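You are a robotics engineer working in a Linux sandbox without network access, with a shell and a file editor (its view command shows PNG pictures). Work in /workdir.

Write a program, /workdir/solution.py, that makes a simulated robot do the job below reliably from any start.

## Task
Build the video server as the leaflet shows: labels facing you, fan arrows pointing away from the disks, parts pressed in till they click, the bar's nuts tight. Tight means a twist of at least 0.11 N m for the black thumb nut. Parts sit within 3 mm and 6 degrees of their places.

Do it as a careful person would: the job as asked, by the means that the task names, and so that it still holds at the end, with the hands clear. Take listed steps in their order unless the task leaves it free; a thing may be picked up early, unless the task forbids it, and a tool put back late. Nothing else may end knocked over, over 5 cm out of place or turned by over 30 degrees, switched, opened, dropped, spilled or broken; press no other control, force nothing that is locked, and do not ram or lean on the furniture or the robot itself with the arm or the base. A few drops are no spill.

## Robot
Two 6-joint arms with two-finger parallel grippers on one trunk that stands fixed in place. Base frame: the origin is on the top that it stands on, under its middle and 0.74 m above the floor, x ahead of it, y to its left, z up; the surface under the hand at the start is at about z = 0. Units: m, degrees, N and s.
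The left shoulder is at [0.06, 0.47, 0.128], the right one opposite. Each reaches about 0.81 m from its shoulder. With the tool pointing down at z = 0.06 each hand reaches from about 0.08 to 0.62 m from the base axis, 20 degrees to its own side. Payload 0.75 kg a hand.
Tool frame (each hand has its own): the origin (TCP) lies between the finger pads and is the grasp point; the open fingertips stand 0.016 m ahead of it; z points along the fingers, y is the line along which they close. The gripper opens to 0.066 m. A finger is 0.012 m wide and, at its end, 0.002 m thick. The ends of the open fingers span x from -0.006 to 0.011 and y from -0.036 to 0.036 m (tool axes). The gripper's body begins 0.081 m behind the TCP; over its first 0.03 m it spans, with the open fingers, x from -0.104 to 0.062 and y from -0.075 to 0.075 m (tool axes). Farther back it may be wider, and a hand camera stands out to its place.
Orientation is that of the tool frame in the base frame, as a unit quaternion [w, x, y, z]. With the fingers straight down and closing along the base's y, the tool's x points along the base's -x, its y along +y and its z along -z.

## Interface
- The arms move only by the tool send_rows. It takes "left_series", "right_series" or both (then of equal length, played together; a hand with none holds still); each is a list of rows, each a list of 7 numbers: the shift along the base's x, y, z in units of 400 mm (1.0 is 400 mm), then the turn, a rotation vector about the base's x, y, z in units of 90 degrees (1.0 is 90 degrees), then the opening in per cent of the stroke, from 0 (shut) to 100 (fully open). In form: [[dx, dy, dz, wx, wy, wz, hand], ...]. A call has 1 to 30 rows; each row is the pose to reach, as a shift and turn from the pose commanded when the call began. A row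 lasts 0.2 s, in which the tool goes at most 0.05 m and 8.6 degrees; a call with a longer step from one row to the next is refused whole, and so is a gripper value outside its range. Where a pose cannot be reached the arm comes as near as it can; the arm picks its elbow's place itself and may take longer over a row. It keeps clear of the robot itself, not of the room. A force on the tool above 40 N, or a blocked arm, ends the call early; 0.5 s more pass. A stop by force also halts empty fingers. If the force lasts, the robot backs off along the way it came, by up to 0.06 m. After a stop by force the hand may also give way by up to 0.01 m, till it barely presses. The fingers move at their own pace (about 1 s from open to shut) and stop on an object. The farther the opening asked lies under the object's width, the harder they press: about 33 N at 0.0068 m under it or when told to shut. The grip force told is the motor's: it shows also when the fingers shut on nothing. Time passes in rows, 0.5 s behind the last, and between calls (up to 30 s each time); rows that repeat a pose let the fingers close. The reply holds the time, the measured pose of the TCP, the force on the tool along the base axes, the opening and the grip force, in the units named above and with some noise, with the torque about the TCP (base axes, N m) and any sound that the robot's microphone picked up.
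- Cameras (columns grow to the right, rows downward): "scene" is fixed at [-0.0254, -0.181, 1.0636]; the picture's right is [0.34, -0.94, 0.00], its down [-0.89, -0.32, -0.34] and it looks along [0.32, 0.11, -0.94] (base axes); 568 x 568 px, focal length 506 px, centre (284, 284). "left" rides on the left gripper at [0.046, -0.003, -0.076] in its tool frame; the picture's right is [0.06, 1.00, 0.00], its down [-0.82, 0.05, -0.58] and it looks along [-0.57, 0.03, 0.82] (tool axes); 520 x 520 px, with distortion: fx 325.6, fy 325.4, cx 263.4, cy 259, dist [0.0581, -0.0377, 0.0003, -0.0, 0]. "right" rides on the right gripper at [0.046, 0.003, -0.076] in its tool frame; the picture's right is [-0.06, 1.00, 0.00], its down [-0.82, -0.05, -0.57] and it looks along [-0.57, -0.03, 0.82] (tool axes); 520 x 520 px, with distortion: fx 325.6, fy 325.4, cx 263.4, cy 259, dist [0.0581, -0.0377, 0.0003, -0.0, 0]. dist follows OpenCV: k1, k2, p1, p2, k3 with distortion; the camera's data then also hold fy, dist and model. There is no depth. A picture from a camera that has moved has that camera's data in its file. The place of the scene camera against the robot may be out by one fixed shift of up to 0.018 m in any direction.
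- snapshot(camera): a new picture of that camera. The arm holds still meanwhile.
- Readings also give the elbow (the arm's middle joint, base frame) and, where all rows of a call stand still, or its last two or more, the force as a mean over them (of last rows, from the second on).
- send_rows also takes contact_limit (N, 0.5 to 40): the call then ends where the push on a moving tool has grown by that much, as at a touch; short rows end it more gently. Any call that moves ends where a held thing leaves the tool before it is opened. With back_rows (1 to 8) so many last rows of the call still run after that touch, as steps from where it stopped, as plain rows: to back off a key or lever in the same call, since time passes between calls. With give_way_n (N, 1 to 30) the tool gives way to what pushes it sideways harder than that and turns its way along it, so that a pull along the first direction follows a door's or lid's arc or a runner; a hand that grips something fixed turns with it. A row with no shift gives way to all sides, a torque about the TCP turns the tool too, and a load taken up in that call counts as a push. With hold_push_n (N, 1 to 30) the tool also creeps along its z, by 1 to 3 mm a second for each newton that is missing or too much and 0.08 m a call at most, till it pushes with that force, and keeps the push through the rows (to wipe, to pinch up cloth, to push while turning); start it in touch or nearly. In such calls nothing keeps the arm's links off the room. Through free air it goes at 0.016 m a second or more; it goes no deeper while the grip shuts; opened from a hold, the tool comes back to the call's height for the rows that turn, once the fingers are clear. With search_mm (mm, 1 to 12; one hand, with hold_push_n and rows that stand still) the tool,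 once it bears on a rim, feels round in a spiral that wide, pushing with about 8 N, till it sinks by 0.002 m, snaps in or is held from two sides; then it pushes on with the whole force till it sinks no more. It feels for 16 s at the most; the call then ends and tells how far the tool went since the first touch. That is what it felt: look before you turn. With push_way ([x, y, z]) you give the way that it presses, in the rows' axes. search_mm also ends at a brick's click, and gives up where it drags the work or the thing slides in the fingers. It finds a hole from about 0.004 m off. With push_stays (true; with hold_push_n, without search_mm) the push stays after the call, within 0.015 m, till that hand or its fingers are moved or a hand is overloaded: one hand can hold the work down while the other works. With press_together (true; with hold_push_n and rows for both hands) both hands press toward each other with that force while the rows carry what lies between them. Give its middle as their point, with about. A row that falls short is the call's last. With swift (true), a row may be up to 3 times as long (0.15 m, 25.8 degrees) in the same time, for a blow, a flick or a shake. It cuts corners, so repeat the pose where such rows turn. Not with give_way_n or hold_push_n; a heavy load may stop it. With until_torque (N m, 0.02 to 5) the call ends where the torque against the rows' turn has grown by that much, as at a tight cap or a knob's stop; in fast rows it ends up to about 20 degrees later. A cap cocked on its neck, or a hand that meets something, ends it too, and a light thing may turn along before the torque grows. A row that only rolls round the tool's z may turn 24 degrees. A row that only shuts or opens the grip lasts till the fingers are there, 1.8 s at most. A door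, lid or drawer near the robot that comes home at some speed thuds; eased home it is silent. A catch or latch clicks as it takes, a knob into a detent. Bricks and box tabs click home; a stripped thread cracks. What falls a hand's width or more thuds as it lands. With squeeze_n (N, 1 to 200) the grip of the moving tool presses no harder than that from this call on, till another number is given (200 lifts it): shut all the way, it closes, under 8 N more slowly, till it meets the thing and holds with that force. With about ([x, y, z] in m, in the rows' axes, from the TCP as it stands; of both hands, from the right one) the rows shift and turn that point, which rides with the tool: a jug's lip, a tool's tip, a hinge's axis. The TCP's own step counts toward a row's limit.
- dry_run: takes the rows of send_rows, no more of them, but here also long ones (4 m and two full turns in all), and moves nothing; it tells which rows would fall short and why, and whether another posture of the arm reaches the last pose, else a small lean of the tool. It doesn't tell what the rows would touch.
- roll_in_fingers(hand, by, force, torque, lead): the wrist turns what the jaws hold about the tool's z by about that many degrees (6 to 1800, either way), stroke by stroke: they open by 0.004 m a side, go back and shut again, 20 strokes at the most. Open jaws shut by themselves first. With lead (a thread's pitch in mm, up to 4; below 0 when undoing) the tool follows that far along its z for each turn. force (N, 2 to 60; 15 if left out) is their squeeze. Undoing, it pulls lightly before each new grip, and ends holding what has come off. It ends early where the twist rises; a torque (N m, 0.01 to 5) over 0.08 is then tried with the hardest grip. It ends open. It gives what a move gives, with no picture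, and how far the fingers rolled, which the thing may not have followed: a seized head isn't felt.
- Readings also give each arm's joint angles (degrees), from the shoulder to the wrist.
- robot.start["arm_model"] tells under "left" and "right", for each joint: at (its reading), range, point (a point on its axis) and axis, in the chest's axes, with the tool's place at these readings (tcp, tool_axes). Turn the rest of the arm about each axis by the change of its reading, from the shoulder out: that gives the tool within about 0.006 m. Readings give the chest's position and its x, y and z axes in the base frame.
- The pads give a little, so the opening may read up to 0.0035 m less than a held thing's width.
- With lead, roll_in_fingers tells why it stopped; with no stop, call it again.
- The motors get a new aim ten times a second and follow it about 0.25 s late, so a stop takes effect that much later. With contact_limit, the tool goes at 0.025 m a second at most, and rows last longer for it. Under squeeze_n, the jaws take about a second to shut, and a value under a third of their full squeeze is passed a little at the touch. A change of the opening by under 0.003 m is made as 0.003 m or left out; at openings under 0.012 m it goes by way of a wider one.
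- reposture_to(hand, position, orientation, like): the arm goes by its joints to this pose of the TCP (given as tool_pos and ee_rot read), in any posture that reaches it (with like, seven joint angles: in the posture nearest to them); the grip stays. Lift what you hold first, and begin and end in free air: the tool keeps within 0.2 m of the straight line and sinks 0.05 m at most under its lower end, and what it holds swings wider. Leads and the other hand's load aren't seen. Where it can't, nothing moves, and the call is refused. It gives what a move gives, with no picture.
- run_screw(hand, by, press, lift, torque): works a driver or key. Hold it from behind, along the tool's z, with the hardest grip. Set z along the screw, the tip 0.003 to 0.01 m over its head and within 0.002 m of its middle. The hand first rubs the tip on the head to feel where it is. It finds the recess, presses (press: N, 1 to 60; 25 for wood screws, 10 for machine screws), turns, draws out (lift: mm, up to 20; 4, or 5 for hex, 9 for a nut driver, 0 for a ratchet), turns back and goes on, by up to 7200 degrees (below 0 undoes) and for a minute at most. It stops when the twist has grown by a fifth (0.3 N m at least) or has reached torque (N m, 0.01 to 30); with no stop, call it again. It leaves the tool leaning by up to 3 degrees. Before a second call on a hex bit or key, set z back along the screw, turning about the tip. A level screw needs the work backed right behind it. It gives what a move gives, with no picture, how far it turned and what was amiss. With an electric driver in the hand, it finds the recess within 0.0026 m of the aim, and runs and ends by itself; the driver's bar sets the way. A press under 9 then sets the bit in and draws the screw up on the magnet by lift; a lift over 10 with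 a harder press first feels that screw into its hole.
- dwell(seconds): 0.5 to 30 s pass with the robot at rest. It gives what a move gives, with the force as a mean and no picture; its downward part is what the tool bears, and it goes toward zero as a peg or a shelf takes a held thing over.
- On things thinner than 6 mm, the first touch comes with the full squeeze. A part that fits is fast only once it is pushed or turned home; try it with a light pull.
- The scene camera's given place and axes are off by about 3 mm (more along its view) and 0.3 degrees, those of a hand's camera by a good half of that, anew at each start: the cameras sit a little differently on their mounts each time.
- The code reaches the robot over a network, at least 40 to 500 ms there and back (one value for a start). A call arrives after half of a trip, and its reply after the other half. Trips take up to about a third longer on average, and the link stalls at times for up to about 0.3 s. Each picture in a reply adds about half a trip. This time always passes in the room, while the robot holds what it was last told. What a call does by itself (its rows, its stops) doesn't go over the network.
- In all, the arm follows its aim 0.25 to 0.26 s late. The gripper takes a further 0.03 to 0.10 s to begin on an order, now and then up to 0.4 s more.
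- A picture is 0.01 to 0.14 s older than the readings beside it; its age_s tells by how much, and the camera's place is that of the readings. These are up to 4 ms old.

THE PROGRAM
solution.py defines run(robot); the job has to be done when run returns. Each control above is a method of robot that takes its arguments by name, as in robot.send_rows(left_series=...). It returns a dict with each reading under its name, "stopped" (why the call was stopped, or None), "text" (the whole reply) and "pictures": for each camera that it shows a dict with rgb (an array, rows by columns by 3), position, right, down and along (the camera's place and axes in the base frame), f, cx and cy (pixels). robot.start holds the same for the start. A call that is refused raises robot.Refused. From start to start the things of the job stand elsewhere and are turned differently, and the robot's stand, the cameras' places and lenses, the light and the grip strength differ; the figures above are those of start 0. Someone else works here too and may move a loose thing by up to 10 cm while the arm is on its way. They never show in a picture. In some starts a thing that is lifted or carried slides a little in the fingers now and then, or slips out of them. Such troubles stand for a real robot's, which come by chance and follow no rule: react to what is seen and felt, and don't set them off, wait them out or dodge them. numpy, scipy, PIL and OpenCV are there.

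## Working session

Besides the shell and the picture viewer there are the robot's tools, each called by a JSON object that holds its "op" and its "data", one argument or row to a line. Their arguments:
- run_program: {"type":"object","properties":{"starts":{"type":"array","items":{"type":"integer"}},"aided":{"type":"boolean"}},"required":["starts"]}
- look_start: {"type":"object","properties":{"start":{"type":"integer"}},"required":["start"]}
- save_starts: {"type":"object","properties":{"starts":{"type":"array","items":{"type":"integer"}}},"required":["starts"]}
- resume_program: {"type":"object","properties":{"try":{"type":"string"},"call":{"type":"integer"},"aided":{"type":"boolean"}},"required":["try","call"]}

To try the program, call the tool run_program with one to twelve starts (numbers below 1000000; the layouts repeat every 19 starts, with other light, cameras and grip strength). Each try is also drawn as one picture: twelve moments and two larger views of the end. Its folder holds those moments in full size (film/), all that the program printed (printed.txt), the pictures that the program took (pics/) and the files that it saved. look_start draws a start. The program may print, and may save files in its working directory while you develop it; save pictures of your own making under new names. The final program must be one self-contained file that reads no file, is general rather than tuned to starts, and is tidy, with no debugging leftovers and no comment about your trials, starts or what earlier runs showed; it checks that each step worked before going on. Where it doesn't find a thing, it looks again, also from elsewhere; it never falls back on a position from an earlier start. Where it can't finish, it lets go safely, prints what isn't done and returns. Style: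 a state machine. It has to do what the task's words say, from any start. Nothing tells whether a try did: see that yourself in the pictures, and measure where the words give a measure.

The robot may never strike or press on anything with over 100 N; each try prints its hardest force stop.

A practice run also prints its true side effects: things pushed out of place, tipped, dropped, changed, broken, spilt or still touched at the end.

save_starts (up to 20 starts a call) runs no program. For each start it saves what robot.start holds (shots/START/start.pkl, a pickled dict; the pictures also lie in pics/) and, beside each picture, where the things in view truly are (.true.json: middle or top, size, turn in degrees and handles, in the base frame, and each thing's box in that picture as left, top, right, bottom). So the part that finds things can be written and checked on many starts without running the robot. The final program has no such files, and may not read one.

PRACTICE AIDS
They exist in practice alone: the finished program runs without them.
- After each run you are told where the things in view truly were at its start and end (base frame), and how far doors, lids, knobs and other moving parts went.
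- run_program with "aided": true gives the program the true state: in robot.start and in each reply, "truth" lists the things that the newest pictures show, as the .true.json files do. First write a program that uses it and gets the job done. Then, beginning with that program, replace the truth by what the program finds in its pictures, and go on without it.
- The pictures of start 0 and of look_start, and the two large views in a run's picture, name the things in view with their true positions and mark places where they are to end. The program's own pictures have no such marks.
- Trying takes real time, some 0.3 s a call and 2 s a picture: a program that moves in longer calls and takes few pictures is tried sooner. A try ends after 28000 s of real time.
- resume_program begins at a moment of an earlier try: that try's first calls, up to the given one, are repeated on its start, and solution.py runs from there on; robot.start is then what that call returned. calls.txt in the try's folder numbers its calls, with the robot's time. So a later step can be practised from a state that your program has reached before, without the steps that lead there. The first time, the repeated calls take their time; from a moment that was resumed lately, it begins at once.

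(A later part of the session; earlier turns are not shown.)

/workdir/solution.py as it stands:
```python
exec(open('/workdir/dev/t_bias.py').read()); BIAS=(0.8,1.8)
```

```bash
cd /workdir; cat src/h_kinds.py src/j_planning.py; cat dev/build.py dev/t_job.py dev/t_bias.py
```

```text
# ----------------------------------------------------------------------------
# The sorts of part: how they rest, are gripped and go in
# ----------------------------------------------------------------------------

SAME = (np.eye(4),)
HALF_TURNS = (np.eye(4), rz(180))
BRICK_TURNS = (np.eye(4), rz(180), rx(180), ry(180))
SQUARE_TURNS = tuple(flip @ ry(angle) for flip in HALF_TURNS for angle in range(0, 360, 90))
ROUND_TURNS = tuple(rz(angle) for angle in range(0, 360, 15))
FACES = (Z, -Z, X, -X, Y, -Y)

Hold = collections.namedtuple("Hold", "axis width point outward span aside depth cost", defaults=(Z, 30, 3.0, 6.0, 0))
Hold.__doc__ = """Grips that close along an axis, from within span of the outward direction. The point
lies that far aside of the tool's axis and that deep between the fingers."""
Fitting = collections.namedtuple("Fitting", "entry end force lean")
Fitting.__doc__ = """Heights over the seat at which a part meets the rim and rests unpressed, the force
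that clicks it in, and how far the hand may lean meanwhile."""


def upright(up):
    """The least turn that brings this direction of a part to the top."""
    return rx(180) if up[2] < -0.999 else turn(unit(np.cross(up, Z)) * deg(np.arccos(min(up[2], 1))))


class Kind:
    """Turns that are alike leave a part as it is; twins differ only by its marks. Ups are
    its sides that can be on top as it rests."""

    def __init__(self, name, shape, colour, holds, fitting, ups=(Z,), alike=SAME, twins=SAME, racks=(),
                 weight=0.3, least_share=0.38):
        self.name, self.shape, self.colour, self.fitting = name, shape, colour, fitting
        self.least_share = least_share
        self.ups, self.alike, self.twins = ups, np.array(alike), np.array(twins)
        self.racks, self.weight = racks, weight
        self.skin = skin([solid for solid in shape.solids if solid not in shape.marks], 5)
        self.size = shape.high - shape.low
        self.bulky = self.size.max() > 50 and min(hold.width for hold in holds) > 10
        self.tops = np.array([same[:3, :3] @ up for same in alike for up in ups or [Z]])
        grips = []
        for hold in holds:
            for axis in (hold.axis, -hold.axis):
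                frame = shift(*hold.point)
                frame[:3, :3] = np.c_[np.cross(hold.outward, axis), axis, -hold.outward]
                for angle in np.arange(-hold.span, hold.span + 1, 5 if hold.span < 50 else 7.5):
                    grips.append((frame @ ry(angle) @ shift(-hold.aside, 0, hold.depth - TIP[2]), hold.width, hold.cost))
        self.grips, self.widths, self.grip_costs = map(np.array, zip(*grips))

    def outlines(self):
        """Attitudes at rest that differ in outline."""
        kept, same = [], np.array([a @ b for a in self.alike for b in self.twins])
        for attitude in (yaw @ upright(up) for up in self.ups for yaw in ROUND_TURNS):
            if not kept or np.abs(np.array(kept)[:, None] - attitude @ same).max((2, 3)).min() > 0.05:
                kept.append(attitude)
        return kept


def disk_kind(name):
    return Kind(name + " disk", DISKS[name], DISK_COLOURS[name], [Hold(X, 15, (0, 0, 30))], Fitting(32.3, 2.1, 32, 25),
                (), twins=HALF_TURNS, racks=[shift(*rack, 46.3) for rack in DISK_RACKS], weight=2.0)


HEAT_SINK = Kind("heat sink", SINK, (95, 92, 88), [Hold(X, 40, (0, 0, 6))], Fitting(4.4, 0, 0, 20),
                 alike=HALF_TURNS, weight=0.8, least_share=0.55)
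PUSH_PIN = Kind("push pin", PIN, WHITE,
                [Hold(Y, 13, (0, 0, 5.5), Z, 180, 3.8, 2.6), Hold(Y, 13, (0, 0, 2.5), X, 10, 3.8, 2.6, cost=1),
                 Hold(Z, 21, (0, 0, 0), X, 15, 3.8, 4), Hold(Z, 12, (5.6, 0, 4.5), X, 0, 3.8, 2.6, cost=8)],
                Fitting(9, 4, 18, 55), (X, -Z), ROUND_TURNS,
                racks=[shift(*stand, STAND_TOP + 1.5) for stand in PIN_STANDS], weight=0, least_share=0.72)
MEMORY_MODULE = Kind("memory module", MEMORY, LEAF, [Hold(X, 4, (0, 0, 5))], Fitting(17.1, 5.8, 18, 20),
                     (), twins=HALF_TURNS, racks=[shift(*rack, 23) for rack in MEMORY_RACKS], weight=0.1)
POWER_CARD = Kind("camera power card", CARD, PURPLE, [Hold(X, 1.6, (0, 0, 12))], Fitting(17.1, 6.2, 20, 20),
                  (), twins=HALF_TURNS, racks=[shift(*CARD_RACK, 34)])
POWER_MODULE = Kind("power module", POWER, ORANGE,
                    [Hold(X, 26, 10 * side * Z, side * Z, 90) for side in (1, -1)]
                    + [Hold(Z, 46, 4 * face + 8 * end, unit(face + end), 60) for face in (X, -X) for end in (Y, -Y)],
                    Fitting(10.1, 5.6, 18, 50), FACES, twins=BRICK_TURNS, weight=1.2, least_share=0.6)
CASE_FAN = Kind("case fan", FAN, BLACK,
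                [Hold(Y, 25, 18 * side, side, 45) for side in FACES[:4]]
                + [Hold(np.cross(Y, side), 60, 4 * face + 12 * side, unit(face + side), 52.5, cost=0.5)
                   for face in (Y, -Y) for side in FACES[:4]],
                Fitting(15.1, 0.9, 22, 50), FACES, twins=SQUARE_TURNS, weight=0.5, least_share=0.55)
CLAMP_BAR = Kind("disk clamp bar", BAR, (170, 170, 160), [Hold(Y, 18, (0, 0, 4), span=20)], Fitting(14.1, 0, 0, 20),
                 alike=BRICK_TURNS, racks=[shift(*BAR_RACK, 20)])
THUMB_NUT = Kind("thumb nut", NUT, BLACK, [Hold(Y, 19.5, (0, 0, 4.5), span=45, aside=0.5)], Fitting(8.4, 4.6, 0, 1),
                 (Z, X), [flip @ yaw for flip in (np.eye(4), rx(180)) for yaw in ROUND_TURNS],
                 weight=0, least_share=0.72)

# The leaflet's steps: each part and its seat in the chassis.
STEPS = [(HEAT_SINK, shift(CPU_X, PCB_Y, 34.7)),
         *((PUSH_PIN, shift(CPU_X, PCB_Y + side * PIN_SPAN, 29.8)) for side in (-1, 1)),
         *((MEMORY_MODULE, shift(x, PCB_Y, PCB + 15)) for x in MEMORY_XS),
         (POWER_CARD, shift(CARD_X, PCB_Y, PCB + 26)),
         (POWER_MODULE, shift(POWER_X, PCB_Y, PCB + 23)),
         *((CASE_FAN, shift(x, FAN_Y, FLOOR + 30)) for x in FAN_XS[::-1]),
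         *((disk_kind(name), shift(x, DISK_Y, PCB + 38)) for name, x in zip(DISK_COLOURS, DISK_XS)),
         (CLAMP_BAR, shift(0, DISK_Y, POST_TOP + 3)),
         *((THUMB_NUT, shift(side * STUD_X, DISK_Y, 105.3)) for side in (-1, 1))]


class Part(Body):
    """A part that has been found. Its carrier is the tray if it is in a rack, and the
    chassis if it is in its seat. The evidence speaks for each of its twin poses. The mishaps
    are the arms, and the poses of their hands, with which it has given trouble."""

    def __init__(self, kind, pose, carrier=None):
        super().__init__(kind.shape, pose)
        self.kind, self.carrier, self.in_hand, self.built = kind, carrier, None, False
        self.share, self.evidence, self.mishaps = 0.0, np.zeros(len(kind.twins)), []

    @property
    def failures(self):
        return len(self.mishaps)

    def likely_poses(self):
        return self.pose @ self.kind.twins[self.evidence > self.evidence.max() - 8]


# ----------------------------------------------------------------------------
# What is known to be on the table
# ----------------------------------------------------------------------------

class World:
    """The kit, its surroundings and the parts found so far, in the kit's frame."""

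    def __init__(self):
        self.chassis, self.tray, self.table = (Body(shape, np.eye(4)) for shape in (CHASSIS, TRAY, TABLE_TOP))
        self.kit = [self.chassis, self.tray]
        self.leaflet, self.walls = Body(LEAFLET, LEAFLET_PLACE), Body(WALLS, WALLS_PLACE)
        self.stand = Body(STAND, shift(-310, 5, 0))
        self.unsurveyed, self.clutter = [Body(UNSURVEYED, np.eye(4))], None
        self.parts, self.reliefs = [], {}

    def fixtures(self):
        return [self.chassis, self.tray, self.table, self.leaflet, self.walls, self.stand]

    def bodies(self):
        return self.fixtures() + self.parts

    def loose(self, kind):
        return [part for part in self.parts if part.kind is kind and not part.built]

    def move(self, carrier, pose):
        motion = pose @ inv(carrier.pose)
        for body in [carrier, *(part for part in self.parts if part.carrier is carrier)]:
            body.pose = motion @ body.pose

    def relief(self, *without, cloths=True):
        loose = [body for body in self.parts + self.unsurveyed if body not in without]
        return self.kept_relief(loose, self.kept_relief(self.fixtures(), self.clutter if cloths else None))

    def kept_relief(self, bodies, ground=None):
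        key = ground, *((body.shape, body.pose.tobytes()) for body in bodies)
        self.reliefs[key] = self.reliefs.pop(key, None) or Relief(bodies, ground)
        if len(self.reliefs) > 5:
            del self.reliefs[next(iter(self.reliefs))]
        return self.reliefs[key]

    def floor(self, points):
        """The height of the table or the tray under some points."""
        x, y, _ = np.moveaxis(apply(inv(self.tray.pose), points), -1, 0)
        return BOARD_TOP * ((x > BOARD_X[0]) & (x < BOARD_X[1]) & (y > BOARD_Y[0]) & (y < BOARD_Y[1]))

    def settled(self, kind, pose):
        """The pose in which a part rests near this one: flat, or leaning on the tray's edge."""
        up = kind.tops[(kind.tops @ pose[2, :3]).argmax()]
        flat = placed(upright(pose[:3, :3] @ up) @ pose, pose[:3, 3] * [1, 1, 0])
        points = apply(flat, kind.skin)
        lowest = points[:, 2].min()
        sole = points[points[:, 2] < lowest + 0.1]
        floor = self.floor(sole)
        if np.ptp(floor) == 0 or kind.size.max() < 30:
            return shift(z=np.median(floor) - lowest) @ flat
        slopes = np.stack(np.meshgrid(*[np.linspace(-0.36, 0.36, 37)] * 2), -1).reshape(-1, 2)
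        heights = (floor - slopes @ (sole[:, :2] - flat[:2, 3]).T).max(1)
        best = (heights + 0.1 * norm(slopes, axis=1)).argmin()
        tilt = inv(upright(unit(np.r_[-slopes[best], 1])))
        return placed(tilt @ flat, flat[:3, 3] + Z * (heights[best] - lowest / tilt[2, 2]))


# ----------------------------------------------------------------------------
# Planning grips, and resting places between them
# ----------------------------------------------------------------------------

Transfer = collections.namedtuple("Transfer", "arm grip width start target role openings cost")
WIND = 158.0


def free_spots(world, relief, arms, part):
    """A few places on the table or the tray with room for a part, handy for the arms."""
    grid = np.stack(np.meshgrid(np.arange(-240, 300, 20.0), np.arange(-480, 400, 20.0), [0.0]), -1).reshape(-1, 3)
    grid[:, 2] = world.floor(grid)
    circle = spin(2, np.arange(0, 360, 20.0))[:, :, 0]
    disc = grid[:, None] + np.vstack([circle * (part.kind.size.max() / 2 + 4) * k for k in (0.3, 0.65, 1)])
    flat = (relief.height(disc[..., 0], disc[..., 1], 3) == grid[:, 2:]) & (world.floor(disc) == grid[:, 2:])
    grid = grid[flat.all(1)]
    ring = grid[:, None] + np.vstack([circle * radius for radius in (60, 110)])
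    crowding = np.minimum(relief.height(ring[..., 0], ring[..., 1], 4), 100).mean(1)
    spots = []
    for arm in arms:
        reach = norm((grid - apply(arm.calibration.base, arm.chain.shoulder))[:, :2], axis=1)
        chosen = []
        for spot in grid[np.argsort(np.abs(reach - 380) + 3 * crowding + 0.1 * norm(grid - part.pose[:3, 3], axis=1))]:
            if len(chosen) < 4 and all(norm(spot - other) > 70 for other in chosen):
                chosen.append(spot)
        spots += chosen
    return spots


class Planner:
    """Rates every grip of each arm at each pose of a part: where it is, in its seat and at
    rest on free spots. Clearance is checked only along the best chain of transfers."""

    REGRASP, MISHAP, GOOD_ENOUGH, UNCHECKED = 6.0, 6.0, 16.0, 1.0
    FITS = ((8.0, ROOMY, 0.0), (8.0, TIGHT, 1.5), (4.5, TIGHT, 5.0), (4.5, BARE, 14.0))

    def __init__(self, world, arms, part, seat, first_stops):
        self.world, self.arms, self.part, self.kind, self.first_stops = world, arms, part, part.kind, first_stops
        self.relief = world.relief(part)
        self.grips, self.widths, self.grip_costs = self.kind.grips, self.kind.widths, self.kind.grip_costs
        self.holder = next((arm for arm in arms if arm.load is part), None)
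        if self.holder:
            self.grips = np.concatenate([self.grips, [inv(part.in_hand)]])
            self.widths, self.grip_costs = np.append(self.widths, self.holder.width + 1), np.append(self.grip_costs, 0)
        self.poses, self.roles = np.zeros((0, 4, 4)), np.zeros(0, str)
        self.costs, self.checked = np.zeros((0, len(arms), len(self.grips)), np.float32), set()
        self.add(part.pose @ self.kind.alike, "start", 70)
        self.add(seat @ self.kind.alike, "seat", self.kind.fitting.lean, seat[:3, 2])

    def add(self, poses, role, lean, up=Z):
        upward = np.einsum("nj,gjk->ngk", up @ poses[:, :3, :3], self.grips[:, :3, :3])
        tilt, slope = deg(np.arccos(np.clip(-upward[..., 2], -1, 1))), deg(np.arcsin(np.abs(upward[..., 1]).clip(0, 1)))
        n, g = np.nonzero((tilt < lean + 0.5) & (slope < 22))
        tools = poses[n] @ self.grips[g]
        awkward = (1 + (role == "seat")) * (tilt[n, g] / 30) ** 2 + (slope[n, g] / 10) ** 2 + self.grip_costs[g]
        costs = np.full((len(poses), *self.costs.shape[1:]), np.inf, np.float32)
        for k, arm in enumerate(self.arms):
            q = arm.joints(np.array([tools, shift(z=self.kind.fitting.entry + 30) @ tools]))
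            slack, bend = arm.slack(q).min(0), q[0, :, 2] - Chain.CRANK
            twist = q[0, :, 5] * arm.chain.sign + WIND * (role == "seat" and self.kind is THUMB_NUT)
            strain = np.maximum(55 - bend, 0) ** 2 / 100 + np.maximum(10 - slack, 0) / 4 + np.abs(twist) / 400
            for hand in (pose for culprit, pose in self.part.mishaps if culprit is arm):
                strain += self.MISHAP * (np.abs(tools - hand) < [0.3, 0.3, 0.3, 60]).all((1, 2))
            costs[n, k, g] = np.where(slack > 1, strain + awkward + self.UNCHECKED, np.inf)
        self.poses, self.costs = np.concatenate([self.poses, poses]), np.concatenate([self.costs, costs])
        self.roles = np.append(self.roles, [role] * len(poses))

    def room(self, tools, width):
        """How wide the fingers can open at these poses of the hand, and what the lack of room costs."""
        openings, costs = np.full(len(tools), width + 4.5), np.full(len(tools), np.inf)
        for room, ease, cost in self.FITS:
            ids = np.flatnonzero(costs == np.inf)
            for opening in (min(width + room, STROKE), width):
                ids = ids[self.relief.admits(tools[ids], opening, ease)]
            openings[ids], costs[ids] = width + room, cost
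        return openings, costs

    def check(self, node, k):
        """Adds the cost of tight places to the grips at one pose."""
        self.checked.add((node, k))
        costs = self.costs[node, k]
        for width in set(self.widths[np.isfinite(costs)]):
            ids = np.flatnonzero(np.isfinite(costs) & (self.widths == width))
            costs[ids] += self.room(self.poses[node] @ self.grips[ids], width)[1] - self.UNCHECKED

    def chain(self):
        """The cheapest transfers, as (from, arm, grip, to), with their cost."""
        arrive = np.where(self.roles == "seat", 0, np.inf).astype(np.float32)
        between = (self.roles == "rack") | (self.roles == "spot")
        for _ in range(3):
            holding = (self.costs + arrive[:, None, None]).min(0)
            arrive = np.where(between, (self.costs + holding).min((1, 2)) + self.REGRASP, arrive)
        onward = np.where(np.isin(self.roles, self.first_stops), arrive, np.inf)
        leave, transfers, total = np.where(self.roles[:, None, None] == "start", self.costs, np.inf), [], np.inf
        if self.holder:
            leave[:] = np.inf
            leave[0, self.arms.index(self.holder), -1] = 0
        while not transfers or between[transfers[-1][3]]:
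            costs = leave + (self.costs + onward[:, None, None]).min(0)
            node, k, g = np.unravel_index(costs.argmin(), costs.shape)
            if costs[node, k, g] == np.inf:
                break
            total = total if transfers else costs[node, k, g]
            transfers.append((node, k, g, (self.costs[:, k, g] + onward).argmin()))
            leave[:], onward = np.inf, arrive
            leave[transfers[-1][3]] = self.costs[transfers[-1][3]]
        return transfers, total

    def solve(self):
        for _ in range(400):
            transfers, cost = self.chain()
            unchecked = {(node, k) for start, k, _, end in transfers for node in (start, end)} - self.checked
            if not unchecked:
                return transfers, cost
            for node, k in unchecked:
                self.check(node, k)
        return [], np.inf

    def rests(self):
        """Poses in which the part can be put down: in an empty rack, or on a free spot."""
        others = [part.pose[:3, 3] for part in self.world.parts if part is not self.part]
        racks = [rack for rack in (self.world.tray.pose @ rack for rack in self.kind.racks)
                 if all(norm(rack[:3, 3] - other) > 20 for other in others)]
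        self.add(np.array([rack @ same for rack in racks for same in self.kind.alike]).reshape(-1, 4, 4), "rack", 56)
        attitudes = [yaw @ upright(up) for up in self.kind.ups for yaw in ROUND_TURNS]
        heights = [-apply(attitude, self.kind.shape.corners)[:, 2].min() for attitude in attitudes]
        self.add(np.array([placed(attitude, spot + height * Z)
                           for spot in free_spots(self.world, self.relief, self.arms, self.part)
                           for attitude, height in zip(attitudes, heights)]).reshape(-1, 4, 4), "spot", 56)

    def first_transfer(self):
        transfers, cost = self.solve()
        if cost > self.GOOD_ENOUGH:
            self.rests()
            transfers, cost = self.solve()
        if transfers:
            start, k, g, end = transfers[0]
            grip, width, poses = self.grips[g], self.widths[g], self.poses[[start, end]]
            return Transfer(self.arms[k], grip, width, *poses, self.roles[end], self.room(poses @ grip, width)[0], cost)

"""Joins src/*.py into one file."""
import glob,sys
DOC='''"""Builds the video server in the order of its leaflet.

The hand cameras find the kit and its parts by fitting models of them to the edges in
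their pictures. The same fits calibrate the arms against the kit as the work goes on.
For each step a planner picks an arm and a grip, if need be with a stop to take the part
anew. The state machine at the end carries the steps out, and checks each of them.
"""

'''
text=DOC+'\n\n\n'.join(open(f).read().strip('\n') for f in sorted(glob.glob('/workdir/src/*.py')))+'\n'
open(sys.argv[1] if len(sys.argv)>1 else '/workdir/dev/final.py','w').write(text)
exec(open('/workdir/dev/harness.py').read()); exec(open('/workdir/dev/devjob.py').read())
_T=[0.]
_read=Arm.read
def _read2(self,reply):
    _read(self,reply); _T[0]=reply.get('time_s',0)
    if reply.get('stopped') or reply.get('heard') or 'short' in reply.get('text',''): print('      !',str(reply.get('stopped'))[:90],'|',reply.get('heard'),'|',[l[:120] for l in extra(reply) if 'short' in l])
    for l in extra(reply):
        if 'felt' in l or 'sank' in l or 'search' in l: print('      ?',l[:160])
Arm.read=_read2
instrument(Job,lambda j:_T[0])
_rv=Finder.revisit
def _rv2(self,view,part):
    _rv(self,view,part); cv2.imwrite('o%04d_see.jpg'%JOB[0].robot.n,overlay(view,view.scene([part]),[part]+self.world.kit,label='%d %s'%(JOB[0].robot.n,part.kind.name)),[1,85])
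Finder.revisit=_rv2
_fl=Arm.find_load
def _fl2(self,view,*a):
    r=_fl(self,view,*a); part=self.load; cv2.imwrite('o%04d_load.jpg'%JOB[0].robot.n,overlay(view,view.scene([part]),[part]+self.world.kit,label='%d %s'%(JOB[0].robot.n,part.kind.name)),[1,85]); return r
Arm.find_load=_fl2
JOB=[]
@guarded
def run(robot):
    job=Job(robot); JOB.append(job)
    if 'UPTO' in globals(): job.steps=job.steps[:UPTO]
    t0=time.process_time()
    try: job.run()
    finally:
        msg='left %d setbacks %d cpu %.0f rss %.0f'%(len(job.steps),job.setbacks,time.process_time()-t0,rss()); print('END',msg); _print(msg)
exec(open('/workdir/dev/t_job.py').read())
_rng=np.random.default_rng(6); _ins=Job.insert; _H=[]
def _insert(self):
    a=_rng.uniform(0,2*np.pi); d=_rng.uniform(*BIAS)*np.array([np.cos(a),np.sin(a),0]); R=self.arm.pose[:3,:3]
    self.part.in_hand=shift(*d@R)@self.part.in_hand; _H.clear(); _H.append(self.part.in_hand)
    if BIAS[1]: print('      bias',d[:2].round(1))
    try: return _ins(self)
    finally: _H.clear()
_insert.__name__='insert'; Job.insert=_insert
_de=Job.descend; _sl=Arm.slide; _R=[]
def _slide(self,goal,free=True):
    _sl(self,goal,free); _R.append(step_between(goal,self.pose))
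Arm.slide=_slide
def _descend(self,heights,allowance):
    b=_R[-1]; _R.clear(); r=_de(self,heights,allowance)
    print('      down %4d off %s from %s to %s lag %s xy %s %s'%(self.robot.n,(self.tool_at(0)@_H[0]-self.target())[:2,3].round(1),b[:3].round(1),np.round(heights,1),np.array(_R)[:,2].round(1),_R[-1][:2].round(1),'ok' if r else 'NO')); return r
Job.descend=_descend
BIAS=(0,0)
```

```bash
cd /workdir; echo "exec(open('/workdir/dev/t_bias.py').read())" > solution.py; cp -r src runs/018_src
```

```text
(no output)
```

{"op": "run_program", "data": {
  "starts": [31,32,33,34]
}}

```text
start 31: the program ran to its end; ended at 1026 s after 716 calls; force stops 0; side effects: none; picture: runs/018_start31/film.png
truly, at the start (base frame, m): disk clamp bar middle [0.345, 0.185, 0.02], turned -90.0 degrees; heat sink middle [0.465, -0.225, 0.022], turned -90.0 degrees; red disk drive middle [0.33, 0.285, 0.046], turned -90.0 degrees; yellow disk drive middle [0.42, 0.285, 0.046], turned -90.0 degrees; green disk drive middle [0.285, 0.285, 0.046], turned -90.0 degrees; blue disk drive middle [0.375, 0.285, 0.046], turned -90.0 degrees; case fan middle [0.604, -0.352, 0.013], turned 122.0 degrees; black thumb nut middle [0.134, 0.185, 0.006], turned -161.0 degrees; case fan middle [0.32, -0.482, 0.013], turned 37.0 degrees; memory module middle [0.28, -0.325, 0.023], turned -90.0 degrees; memory module middle [0.322, -0.325, 0.023], turned -90.0 degrees; camera power card middle [0.367, -0.33, 0.034], turned -90.0 degrees; power module middle [0.417, -0.33, 0.031], turned -90.0 degrees; video server chassis middle [0.335, -0.017, 0.058], turned -90.0 degrees; video server kit board middle [0.355, -0.02, 0.017], turned -90.0 degrees; video server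 leaflet middle [0.626, -0.031, 0.133], turned -92.0 degrees
truly, at the end (base frame, m): disk clamp bar middle [0.334, 0.064, 0.096], turned -90.0 degrees; heat sink middle [0.271, -0.11, 0.034], turned -90.0 degrees; red disk drive middle [0.281, 0.064, 0.055], turned -90.0 degrees; yellow disk drive middle [0.317, 0.064, 0.055], turned -90.0 degrees; green disk drive middle [0.353, 0.064, 0.055], turned -90.0 degrees; blue disk drive middle [0.389, 0.064, 0.055], turned -90.0 degrees; black thumb nut middle [0.419, 0.064, 0.105], turned 163.0 degrees; case fan middle [0.377, -0.026, 0.045], turned -90.0 degrees; black thumb nut middle [0.251, 0.064, 0.105], turned -27.0 degrees; case fan middle [0.293, -0.026, 0.045], turned -90.0 degrees; memory module middle [0.347, -0.11, 0.033], turned -90.0 degrees; memory module middle [0.319, -0.11, 0.033], turned -90.0 degrees; camera power card middle [0.377, -0.11, 0.044], turned -90.0 degrees; power module middle [0.412, -0.11, 0.04], turned -90.0 degrees; yellow cloth middle [0.337, 0.447, 0.019], its own corners [[0.226, 0.462, 0.005], [0.267, 0.435, 0.001], [0.4, 0.389, 0.001], [0.393, 0.546, 0.002]], 23% lying open; green cloth middle [0.503, 0.445, 0.018], its own corners [[0.553, 0.541, 0.001], [0.539, 0.413, 0.002], [0.557, 0.343, 0.001], [0.432, 0.504, 0.001]], 29% lying open
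left 0 setbacks 0 cpu 35 rss 367

start 32: the program ran to its end; ended at 330 s after 195 calls; force stops 0; side effects: none; picture: runs/018_start32/film.png
truly, at the start (base frame, m): disk clamp bar middle [0.295, 0.235, 0.02], turned -90.0 degrees; heat sink middle [0.397, -0.235, 0.023], turned 96.0 degrees; red disk drive middle [0.28, 0.335, 0.047], turned -90.0 degrees; yellow disk drive middle [0.37, 0.335, 0.047], turned -90.0 degrees; green disk drive middle [0.235, 0.335, 0.047], turned -90.0 degrees; blue disk drive middle [0.325, 0.335, 0.047], turned -90.0 degrees; black thumb nut middle [0.414, 0.144, 0.015], turned 75.0 degrees; case fan middle [0.23, -0.175, 0.038], turned -90.0 degrees; push pin middle [0.417, -0.062, 0.015], turned 71.0 degrees; black thumb nut middle [0.412, 0.326, 0.015], turned -41.0 degrees; case fan middle [0.384, -0.326, 0.021], turned -179.0 degrees; memory module middle [0.23, -0.275, 0.023], turned -90.0 degrees; camera power card middle [0.317, -0.28, 0.034], turned -90.0 degrees; power module middle [0.583, -0.281, 0.013], turned -118.0 degrees; video server chassis middle [0.285, 0.033, 0.058], turned -90.0 degrees; video server kit board middle [0.305, 0.03, 0.017], turned -90.0 degrees
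truly, at the end (base frame, m): disk clamp bar middle [0.295, 0.235, 0.02], turned -90.0 degrees; heat sink middle [0.221, -0.06, 0.034], turned 90.0 degrees; red disk drive middle [0.28, 0.335, 0.046], turned -90.0 degrees; yellow disk drive middle [0.37, 0.335, 0.046], turned -90.0 degrees; green disk drive middle [0.235, 0.335, 0.046], turned -90.0 degrees; blue disk drive middle [0.325, 0.335, 0.046], turned -90.0 degrees; case fan middle [0.23, -0.175, 0.038], turned -90.0 degrees; case fan middle [0.384, -0.326, 0.021], turned -119.0 degrees; memory module middle [0.23, -0.275, 0.023], turned -90.0 degrees; memory module middle [0.272, -0.275, 0.023], turned -90.0 degrees; camera power card middle [0.317, -0.28, 0.034], turned -90.0 degrees; power module middle [0.583, -0.281, 0.013], turned -118.0 degrees; yellow cloth middle [0.288, 0.497, 0.019], its own corners [[0.176, 0.512, 0.005], [0.217, 0.485, 0.001], [0.35, 0.438, 0.001], [0.343, 0.596, 0.002]], 23% lying open; green cloth middle [0.453, 0.495, 0.018], its own corners [[0.503, 0.59, 0.001], [0.489, 0.463, 0.002], [0.508, 0.393, 0.001], [0.382, 0.554, 0.001]], 30% lying open
left 14 setbacks 0 cpu 37 rss 247

start 33: the program ran to its end; ended at 1210 s after 883 calls; force stops 0; side effects: none; picture: runs/018_start33/film.png
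truly, at the start (base frame, m): disk clamp bar middle [0.295, 0.185, 0.02], turned -90.0 degrees; heat sink middle [0.415, -0.225, 0.022], turned -90.0 degrees; red disk drive middle [0.28, 0.285, 0.046], turned -90.0 degrees; yellow disk drive middle [0.37, 0.285, 0.046], turned -90.0 degrees; green disk drive middle [0.235, 0.285, 0.046], turned -90.0 degrees; blue disk drive middle [0.325, 0.285, 0.046], turned -90.0 degrees; black thumb nut middle [0.447, 0.175, 0.014], turned -144.0 degrees; case fan middle [0.23, -0.225, 0.038], turned -90.0 degrees; push pin middle [0.413, -0.065, 0.015], turned -69.0 degrees; black thumb nut middle [0.448, 0.039, 0.014], turned 130.0 degrees; case fan middle [0.32, -0.225, 0.038], turned -90.0 degrees; push pin middle [0.566, -0.279, 0.007], turned -74.0 degrees; memory module middle [0.23, -0.325, 0.023], turned -90.0 degrees; memory module middle [0.272, -0.325, 0.023], turned -90.0 degrees; camera power card middle [0.317, -0.33, 0.034], turned -90.0 degrees; power module middle [0.372, -0.417, 0.019], turned 93.0 degrees
truly, at the end (base frame, m): disk clamp bar middle [0.284, 0.064, 0.096], turned -90.0 degrees; heat sink middle [0.221, -0.11, 0.034], turned -89.0 degrees; red disk drive middle [0.231, 0.064, 0.055], turned -90.0 degrees; yellow disk drive middle [0.267, 0.064, 0.055], turned -90.0 degrees; green disk drive middle [0.303, 0.064, 0.055], turned -90.0 degrees; blue disk drive middle [0.339, 0.064, 0.055], turned -90.0 degrees; black thumb nut middle [0.369, 0.064, 0.105], turned -60.0 degrees; case fan middle [0.243, -0.026, 0.045], turned -90.0 degrees; push pin middle [0.221, -0.146, 0.03], turned -166.0 degrees; black thumb nut middle [0.201, 0.064, 0.105], turned -145.0 degrees; case fan middle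 [0.327, -0.026, 0.045], turned -90.0 degrees; push pin middle [0.221, -0.074, 0.03], turned 67.0 degrees; memory module middle [0.297, -0.11, 0.033], turned -90.0 degrees; memory module middle [0.269, -0.11, 0.033], turned -90.0 degrees; camera power card middle [0.327, -0.11, 0.044], turned -90.0 degrees; power module middle [0.362, -0.11, 0.04], turned -90.0 degrees
left 0 setbacks 0 cpu 34 rss 282

start 34: the program ran to its end; ended at 323 s after 193 calls; force stops 0; side effects: none; picture: runs/018_start34/film.png
truly, at the start (base frame, m): disk clamp bar middle [0.295, 0.235, 0.02], turned -90.0 degrees; heat sink middle [0.415, -0.175, 0.023], turned -90.0 degrees; red disk drive middle [0.28, 0.335, 0.047], turned -90.0 degrees; yellow disk drive middle [0.37, 0.335, 0.047], turned -90.0 degrees; green disk drive middle [0.235, 0.335, 0.047], turned -90.0 degrees; blue disk drive middle [0.325, 0.335, 0.047], turned -90.0 degrees; black thumb nut middle [0.577, 0.309, 0.006], turned 98.0 degrees; case fan middle [0.459, -0.407, 0.013], turned 59.0 degrees; push pin middle [0.185, -0.339, 0.015], turned 53.0 degrees; black thumb nut middle [0.425, 0.016, 0.015], turned -112.0 degrees; case fan middle [0.32, -0.175, 0.039], turned -90.0 degrees; push pin middle [0.421, -0.079, 0.015], turned 50.0 degrees; memory module middle [0.23, -0.275, 0.023], turned -90.0 degrees; memory module middle [0.272, -0.275, 0.023], turned -90.0 degrees; camera power card middle [0.317, -0.28, 0.035], turned -90.0 degrees; power module middle [0.54, -0.281, 0.013], turned -79.0 degrees
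truly, at the end (base frame, m): disk clamp bar middle [0.295, 0.235, 0.02], turned -90.0 degrees; heat sink middle [0.22, -0.06, 0.034], turned -90.0 degrees; red disk drive middle [0.279, 0.335, 0.046], turned -90.0 degrees; yellow disk drive middle [0.369, 0.335, 0.046], turned -90.0 degrees; green disk drive middle [0.234, 0.335, 0.046], turned -90.0 degrees; blue disk drive middle [0.324, 0.335, 0.046], turned -90.0 degrees; black thumb nut middle [0.577, 0.309, 0.006], turned 98.0 degrees; case fan middle [0.459, -0.407, 0.013], turned 59.0 degrees; black thumb nut middle [0.424, 0.016, 0.014], turned -112.0 degrees; case fan middle [0.32, -0.175, 0.038], turned -90.0 degrees; push pin middle [0.42, -0.079, 0.015], turned 49.0 degrees; memory module middle [0.23, -0.275, 0.023], turned -90.0 degrees; memory module middle [0.272, -0.275, 0.023], turned -90.0 degrees; camera power card middle [0.317, -0.28, 0.034], turned -90.0 degrees; power module middle [0.54, -0.281, 0.013], turned -79.0 degrees; yellow cloth middle [0.288, 0.497, 0.019], its own corners [[0.176, 0.512, 0.005], [0.217, 0.485, 0.001], [0.35, 0.438, 0.001], [0.343, 0.596, 0.002]], 23% lying open
left 14 setbacks 0 cpu 35 rss 251
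```

```bash
cd /workdir; cat /tmp/brief.sh; for s in 31 32 33 34; do echo == $s; grep -n "Trouble\|not found\|Not done" runs/018_start$s/out.txt | head -8 | cut -c1-200; done; head -70 runs/018_start32/out.txt | cut -c1-220
```

```text
#!/bin/bash
# brief.sh run from to
awk -v a=$2 -v b=$3 '$1 ~ /^[0-9]+$/ {n=$1} n>=a && n<=b' /workdir/runs/$1/out.txt | grep -v "^      [a-z]* [a-z].* share .* ev \|Not done\|release  \|check  \| is in\|! None | snap\|^      ? " | sed 's/cpu  0\../ /; s/  */ /g; s/clicked/c/; s/ ev \[0.\]//; s/stopped in row//; s/; the comm.*|\(.*|\)/\1/' | cut -c1-${4:-125}
== 31
== 32
85:The push pin was not found.
86:Not done: the push pin.
87:Not done: the memory module.
88:Not done: the memory module.
89:Not done: the camera power card.
90:Not done: the power module.
91:Not done: the case fan.
92:Not done: the case fan.
== 33
75:Trouble in carry: the arm was stopped: stopped in row 5 (right hand): the held thing left the tool; the commanded pose is now the measured one
104:Trouble in insert: the memory module sticks
233:Trouble in carry: the arm was stopped: stopped in row 7 (left hand): the held thing left the tool; the commanded pose is now the measured one
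== 34
76:The push pin was not found.
77:Not done: the push pin.
78:Not done: the memory module.
79:Not done: the memory module.
80:Not done: the camera power card.
81:Not done: the power module.
82:Not done: the case fan.
83:Not done: the case fan.
  38   48.6 cpu 11.9 l survey   missing {'push pin': 1}
      memory module [ -12.8 -305.4   23.5] up [ 0.02 -0.    1.  ] share 0.84 ev [7. 0.]
      memory module [ -54.7 -305.2   23. ] up [ 0.01 -0.    1.  ] share 0.66 ev [6. 0.]
      camera power card [  32.1 -310.4   34.5] up [ 0. -0.  1.] share 0.65 ev [12.  0.]
      red disk [ -5.1 304.9  46.6] up [0. 0. 1.] share 0.67 ev [ 31. -29.]
      yellow disk [ 84.9 304.9  46.8] up [-0.01  0.    1.  ] share 0.79 ev [ 90. -41.]
      green disk [-50.  305.1  46.2] up [0.01 0.01 1.  ] share 0.56 ev [ 30. -29.]
      blue disk [ 40.1 304.9  46.6] up [0. 0. 1.] share 0.66 ev [ 31. -46.]
      disk clamp bar [  9.9 205.4  19.8] up [ 0.01 -0.    1.  ] share 0.82 ev [0.]
      power module [ 298.4 -310.8   12.9] up [ 1.  0. -0.] share 0.73 ev [  31. -232.    0. -207.]
      heat sink [ 112.4 -265.1   22.1] up [-0.   -0.01  1.  ] share 0.67 ev [0.]
      case fan [ -55.  -205.4   37.9] up [-0.   -0.01  1.  ] share 0.79 ev [146.   0.   0. -22. -33. -58. -42. -42.]
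      case fan [  99.1 -357.3   20.2] up [ 0.   -1.    0.01] share 0.69 ev [ 75.  75.  52.  75.   0.   0. -21.   0.]
      thumb nut [129.2 114.2  14.6] up [ 0. -0.  1.] share 0.78 ev [0.]
      thumb nut [127.3 296.2  14.7] up [-0. -0.  1.] share 0.77 ev [0.]
      push pin [ -15.2 -381.1    7. ] up [1. 0. 0.] share 0.75 ev [0.]
  41   66.1 cpu  0.5 r search   missing {'push pin': 1} at [ 369.72 -195.67]
  43   70.5 cpu  0.7 r search   missing {'push pin': 1} at [  29.87 -369.42]
  45   74.2 cpu  0.2 r search   missing {'push pin': 1} at [ 330. -528.]
  47   77.2 cpu  0.6 r search   missing {'push pin': 1} at [ 163.94 -250.41]
  49   80.2 cpu  0.7 r search   missing {'push pin': 1} at [ 135.36 -289.85]
  51   84.0 cpu  0.3 r search   missing {'push pin': 1} at [-216. -352.]
  54   90.3 cpu  0.5 l search   missing {'push pin': 1} at [308. 462.]
  56   95.6 cpu  0.5 l search   missing {'push pin': 1} at [370.73 204.39]
  56   95.6 cpu  0.0 l plan     heat sink right w40 ->seat [-64. -90.  35.] cost 0.2 tilt 0/0 q [[36, 20, 101, -3, 60, -58], [70, 24, 92, -3, 64, -19]]
  59  105.1 cpu  0.3 r approach heat sink [ 112.  -265.2   22.2] up [ 0. -0.  1.] share 0.84 ev [0.]
  64  110.5 cpu  0.0 r grasp    width 39.1 miss [ 0.4  0.1 -1.6 -0.1  0.2  0. ]
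  66  115.4 cpu  0.5 r carry    share 0.75 in hand [-0.  -0.1 -1.8  0.4 -0.5  0.1] ev [0.]
      down   68 off [0. 0.] from [0.2 0.3 0.2] to [-2] lag [1.1] xy [0.4 0.5] ok
  68  117.8 cpu  0.0 r insert   height -0.9 miss [ 0.4  0.5  0.   0.1 -0.2 -0. ] clicked False F [1.9, 3.3, 8.1]
  71  121.3 cpu  0.0 r release  
The heat sink is in.
  73  122.5 cpu  0.1 r check    
  73  122.5 cpu  0.3 r plan     push pin right w12 ->spot [  80. -440.    7.] cost 34.9 tilt 0/0 q [[30, -6, 140, -3, 46, -7], [12, 6, 125, -3, 49, -47]]
  75  126.7 cpu  0.1 r approach push pin [ -15.1 -373.1    6.9] up [ 1. -0. -0.] share 0.94 ev [0.]
  75  126.7 cpu  0.2 r plan     push pin right w12 ->spot [  80. -440.    7.] cost 35.2 tilt 15/0 q [[29, -14, 150, 3, 30, -14], [12, 6, 125, -3, 49, -46]]
  77  129.1 cpu  0.1 r approach push pin [ -15.7 -374.1   12. ] up [ 0.97 -0.24 -0.02] share 0.96 ev [0.]
  77  129.1 cpu  0.1 r plan     push pin right w13 ->spot [  80. -440.    7.] cost 19.0 tilt 1/0 q [[30, -5, 139, -2, 47, 82], [12, 7, 125, -3, 48, 13]]
  79  133.4 cpu  0.1 r approach push pin [ -17.  -374.9   14.4] up [ 1.  0. -0.] share 0.86 ev [0.]
  84  139.0 cpu  0.0 r grasp    width 11.5 miss [-0.4 -0.5 -1.5  0.   0.1 -0.2]
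  86  142.6 cpu  0.1 r carry    share 0.65 in hand [-0.1  0.1 -0.4 -0.  -3.1  0. ] ev [0.]
  87  143.8 cpu  0.0 r set_down height -0.6 miss [-1.1 -0.6  0.   0.2 -0.1  0.1] clicked False F [-10.3, -1.6, 1.8]
  90  147.5 cpu  0.0 r release  
  90  147.5 cpu  0.1 r plan     push pin right w13 ->rack [ 135. -290.   19.] cost 14.2 tilt 38/53 q [[9, 31, 96, 2, 90, 9], [15, 45, 73, 32, 102, -139]]
  92  150.1 cpu  0.1 r approach push pin [  77.9 -440.8    6.3] up [-1. -0.  0.] share 0.98 ev [0.]
  97  155.5 cpu  0.0 r grasp    width 11.5 miss [ 0.3 -4.   0.2 -0.3  0.3 -0.5]
 100  163.0 cpu  0.3 r carry    share 1.00 in hand [-0.2 -0.   0.3  0.1  0.4 -0.1] ev [0.]
      down  115 off [0. 0.] from [-0.6 -0.7  0.6] to [7.5 5.3 3. ] lag [ 1.1  0.2 -0.2] xy [-0.8 -0.3] ok
      down  116 off [0. 0.] from [-0.8 -0.3 -0.2] to [-1.5] lag [1.] xy [-0.5 -0. ] ok
 116  177.2 cpu  0.1 r insert   height -0.4 miss [-0.5 -0.  -0.  -0.1  0.2 -0.2] clicked False F [-16.5, -5.1, 5.7]
 119  180.7 cpu  0.0 r release  
 119  180.7 cpu  0.0 r plan     push pin right w13 ->seat [ -64. -126.   30.] cost 1.6 tilt 0/0 q [[32, 21, 99, -3, 60, 3], [68, 19, 101, -3, 61, -20]]
 121  185.8 cpu  0.1 r approach push pin [ 135.2 -290.4   19.1] up [-0.  0.  1.] share 0.90 ev [0.]
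 126  191.3 cpu  0.0 r grasp    width 11.5 miss [-0.8 -0.8 -1.4 -0.   0.2 -0.1]
 128  196.2 cpu  0.3 r carry    share 0.75 in hand [-2.  -0.3 -0.9 -0.3  1.3  0. ] ev [0.]
      down  132 off [0. 0.] from [ 0.1  0.1 -0.7] to [2] lag [3.1] xy [0.2 0.5] ok
 132  200.1 cpu  0.0 r insert   height 5.1 miss [ 0.2  0.5  0.   0.6 -0.2  0. ] clicked False F [0.2, 1.5, 10.2]
      ! None | snap | []
 133  202.3 cpu  0.0 r press    height -0.4 miss [ 0.4  0.7  0.   0.8 -0.  -0.4] clicked True F [4.0, 8.6, 10.6]
 136  205.9 cpu  0.0 r release  
The push pin is in.
 138  207.3 cpu  0.2 r check    
 140  209.8 cpu  0.5 r search   missing {'push pin': 1} at [-196.  -86.]
 142  214.0 cpu  0.2 r search   missing {'push pin': 1} at [ -58. -540.]
 145  220.1 cpu  1.1 l search   missing {'push pin': 1} at [-88. 380.]
 148  227.0 cpu  0.5 r search   missing {'push pin': 1} at [  92. -544.]
 151  233.8 cpu  1.2 l search   missing {'push pin': 1} at [-240.  260.]
 153  237.8 cpu  1.1 l search   missing {'push pin': 1} at [-126.26   98.84]
 156  245.4 cpu  0.3 r search   missing {'push pin': 1} at [-208. -202.]
 159  251.8 cpu  1.4 l search   missing {'push pin': 1} at [ 48.44 224.16]
```

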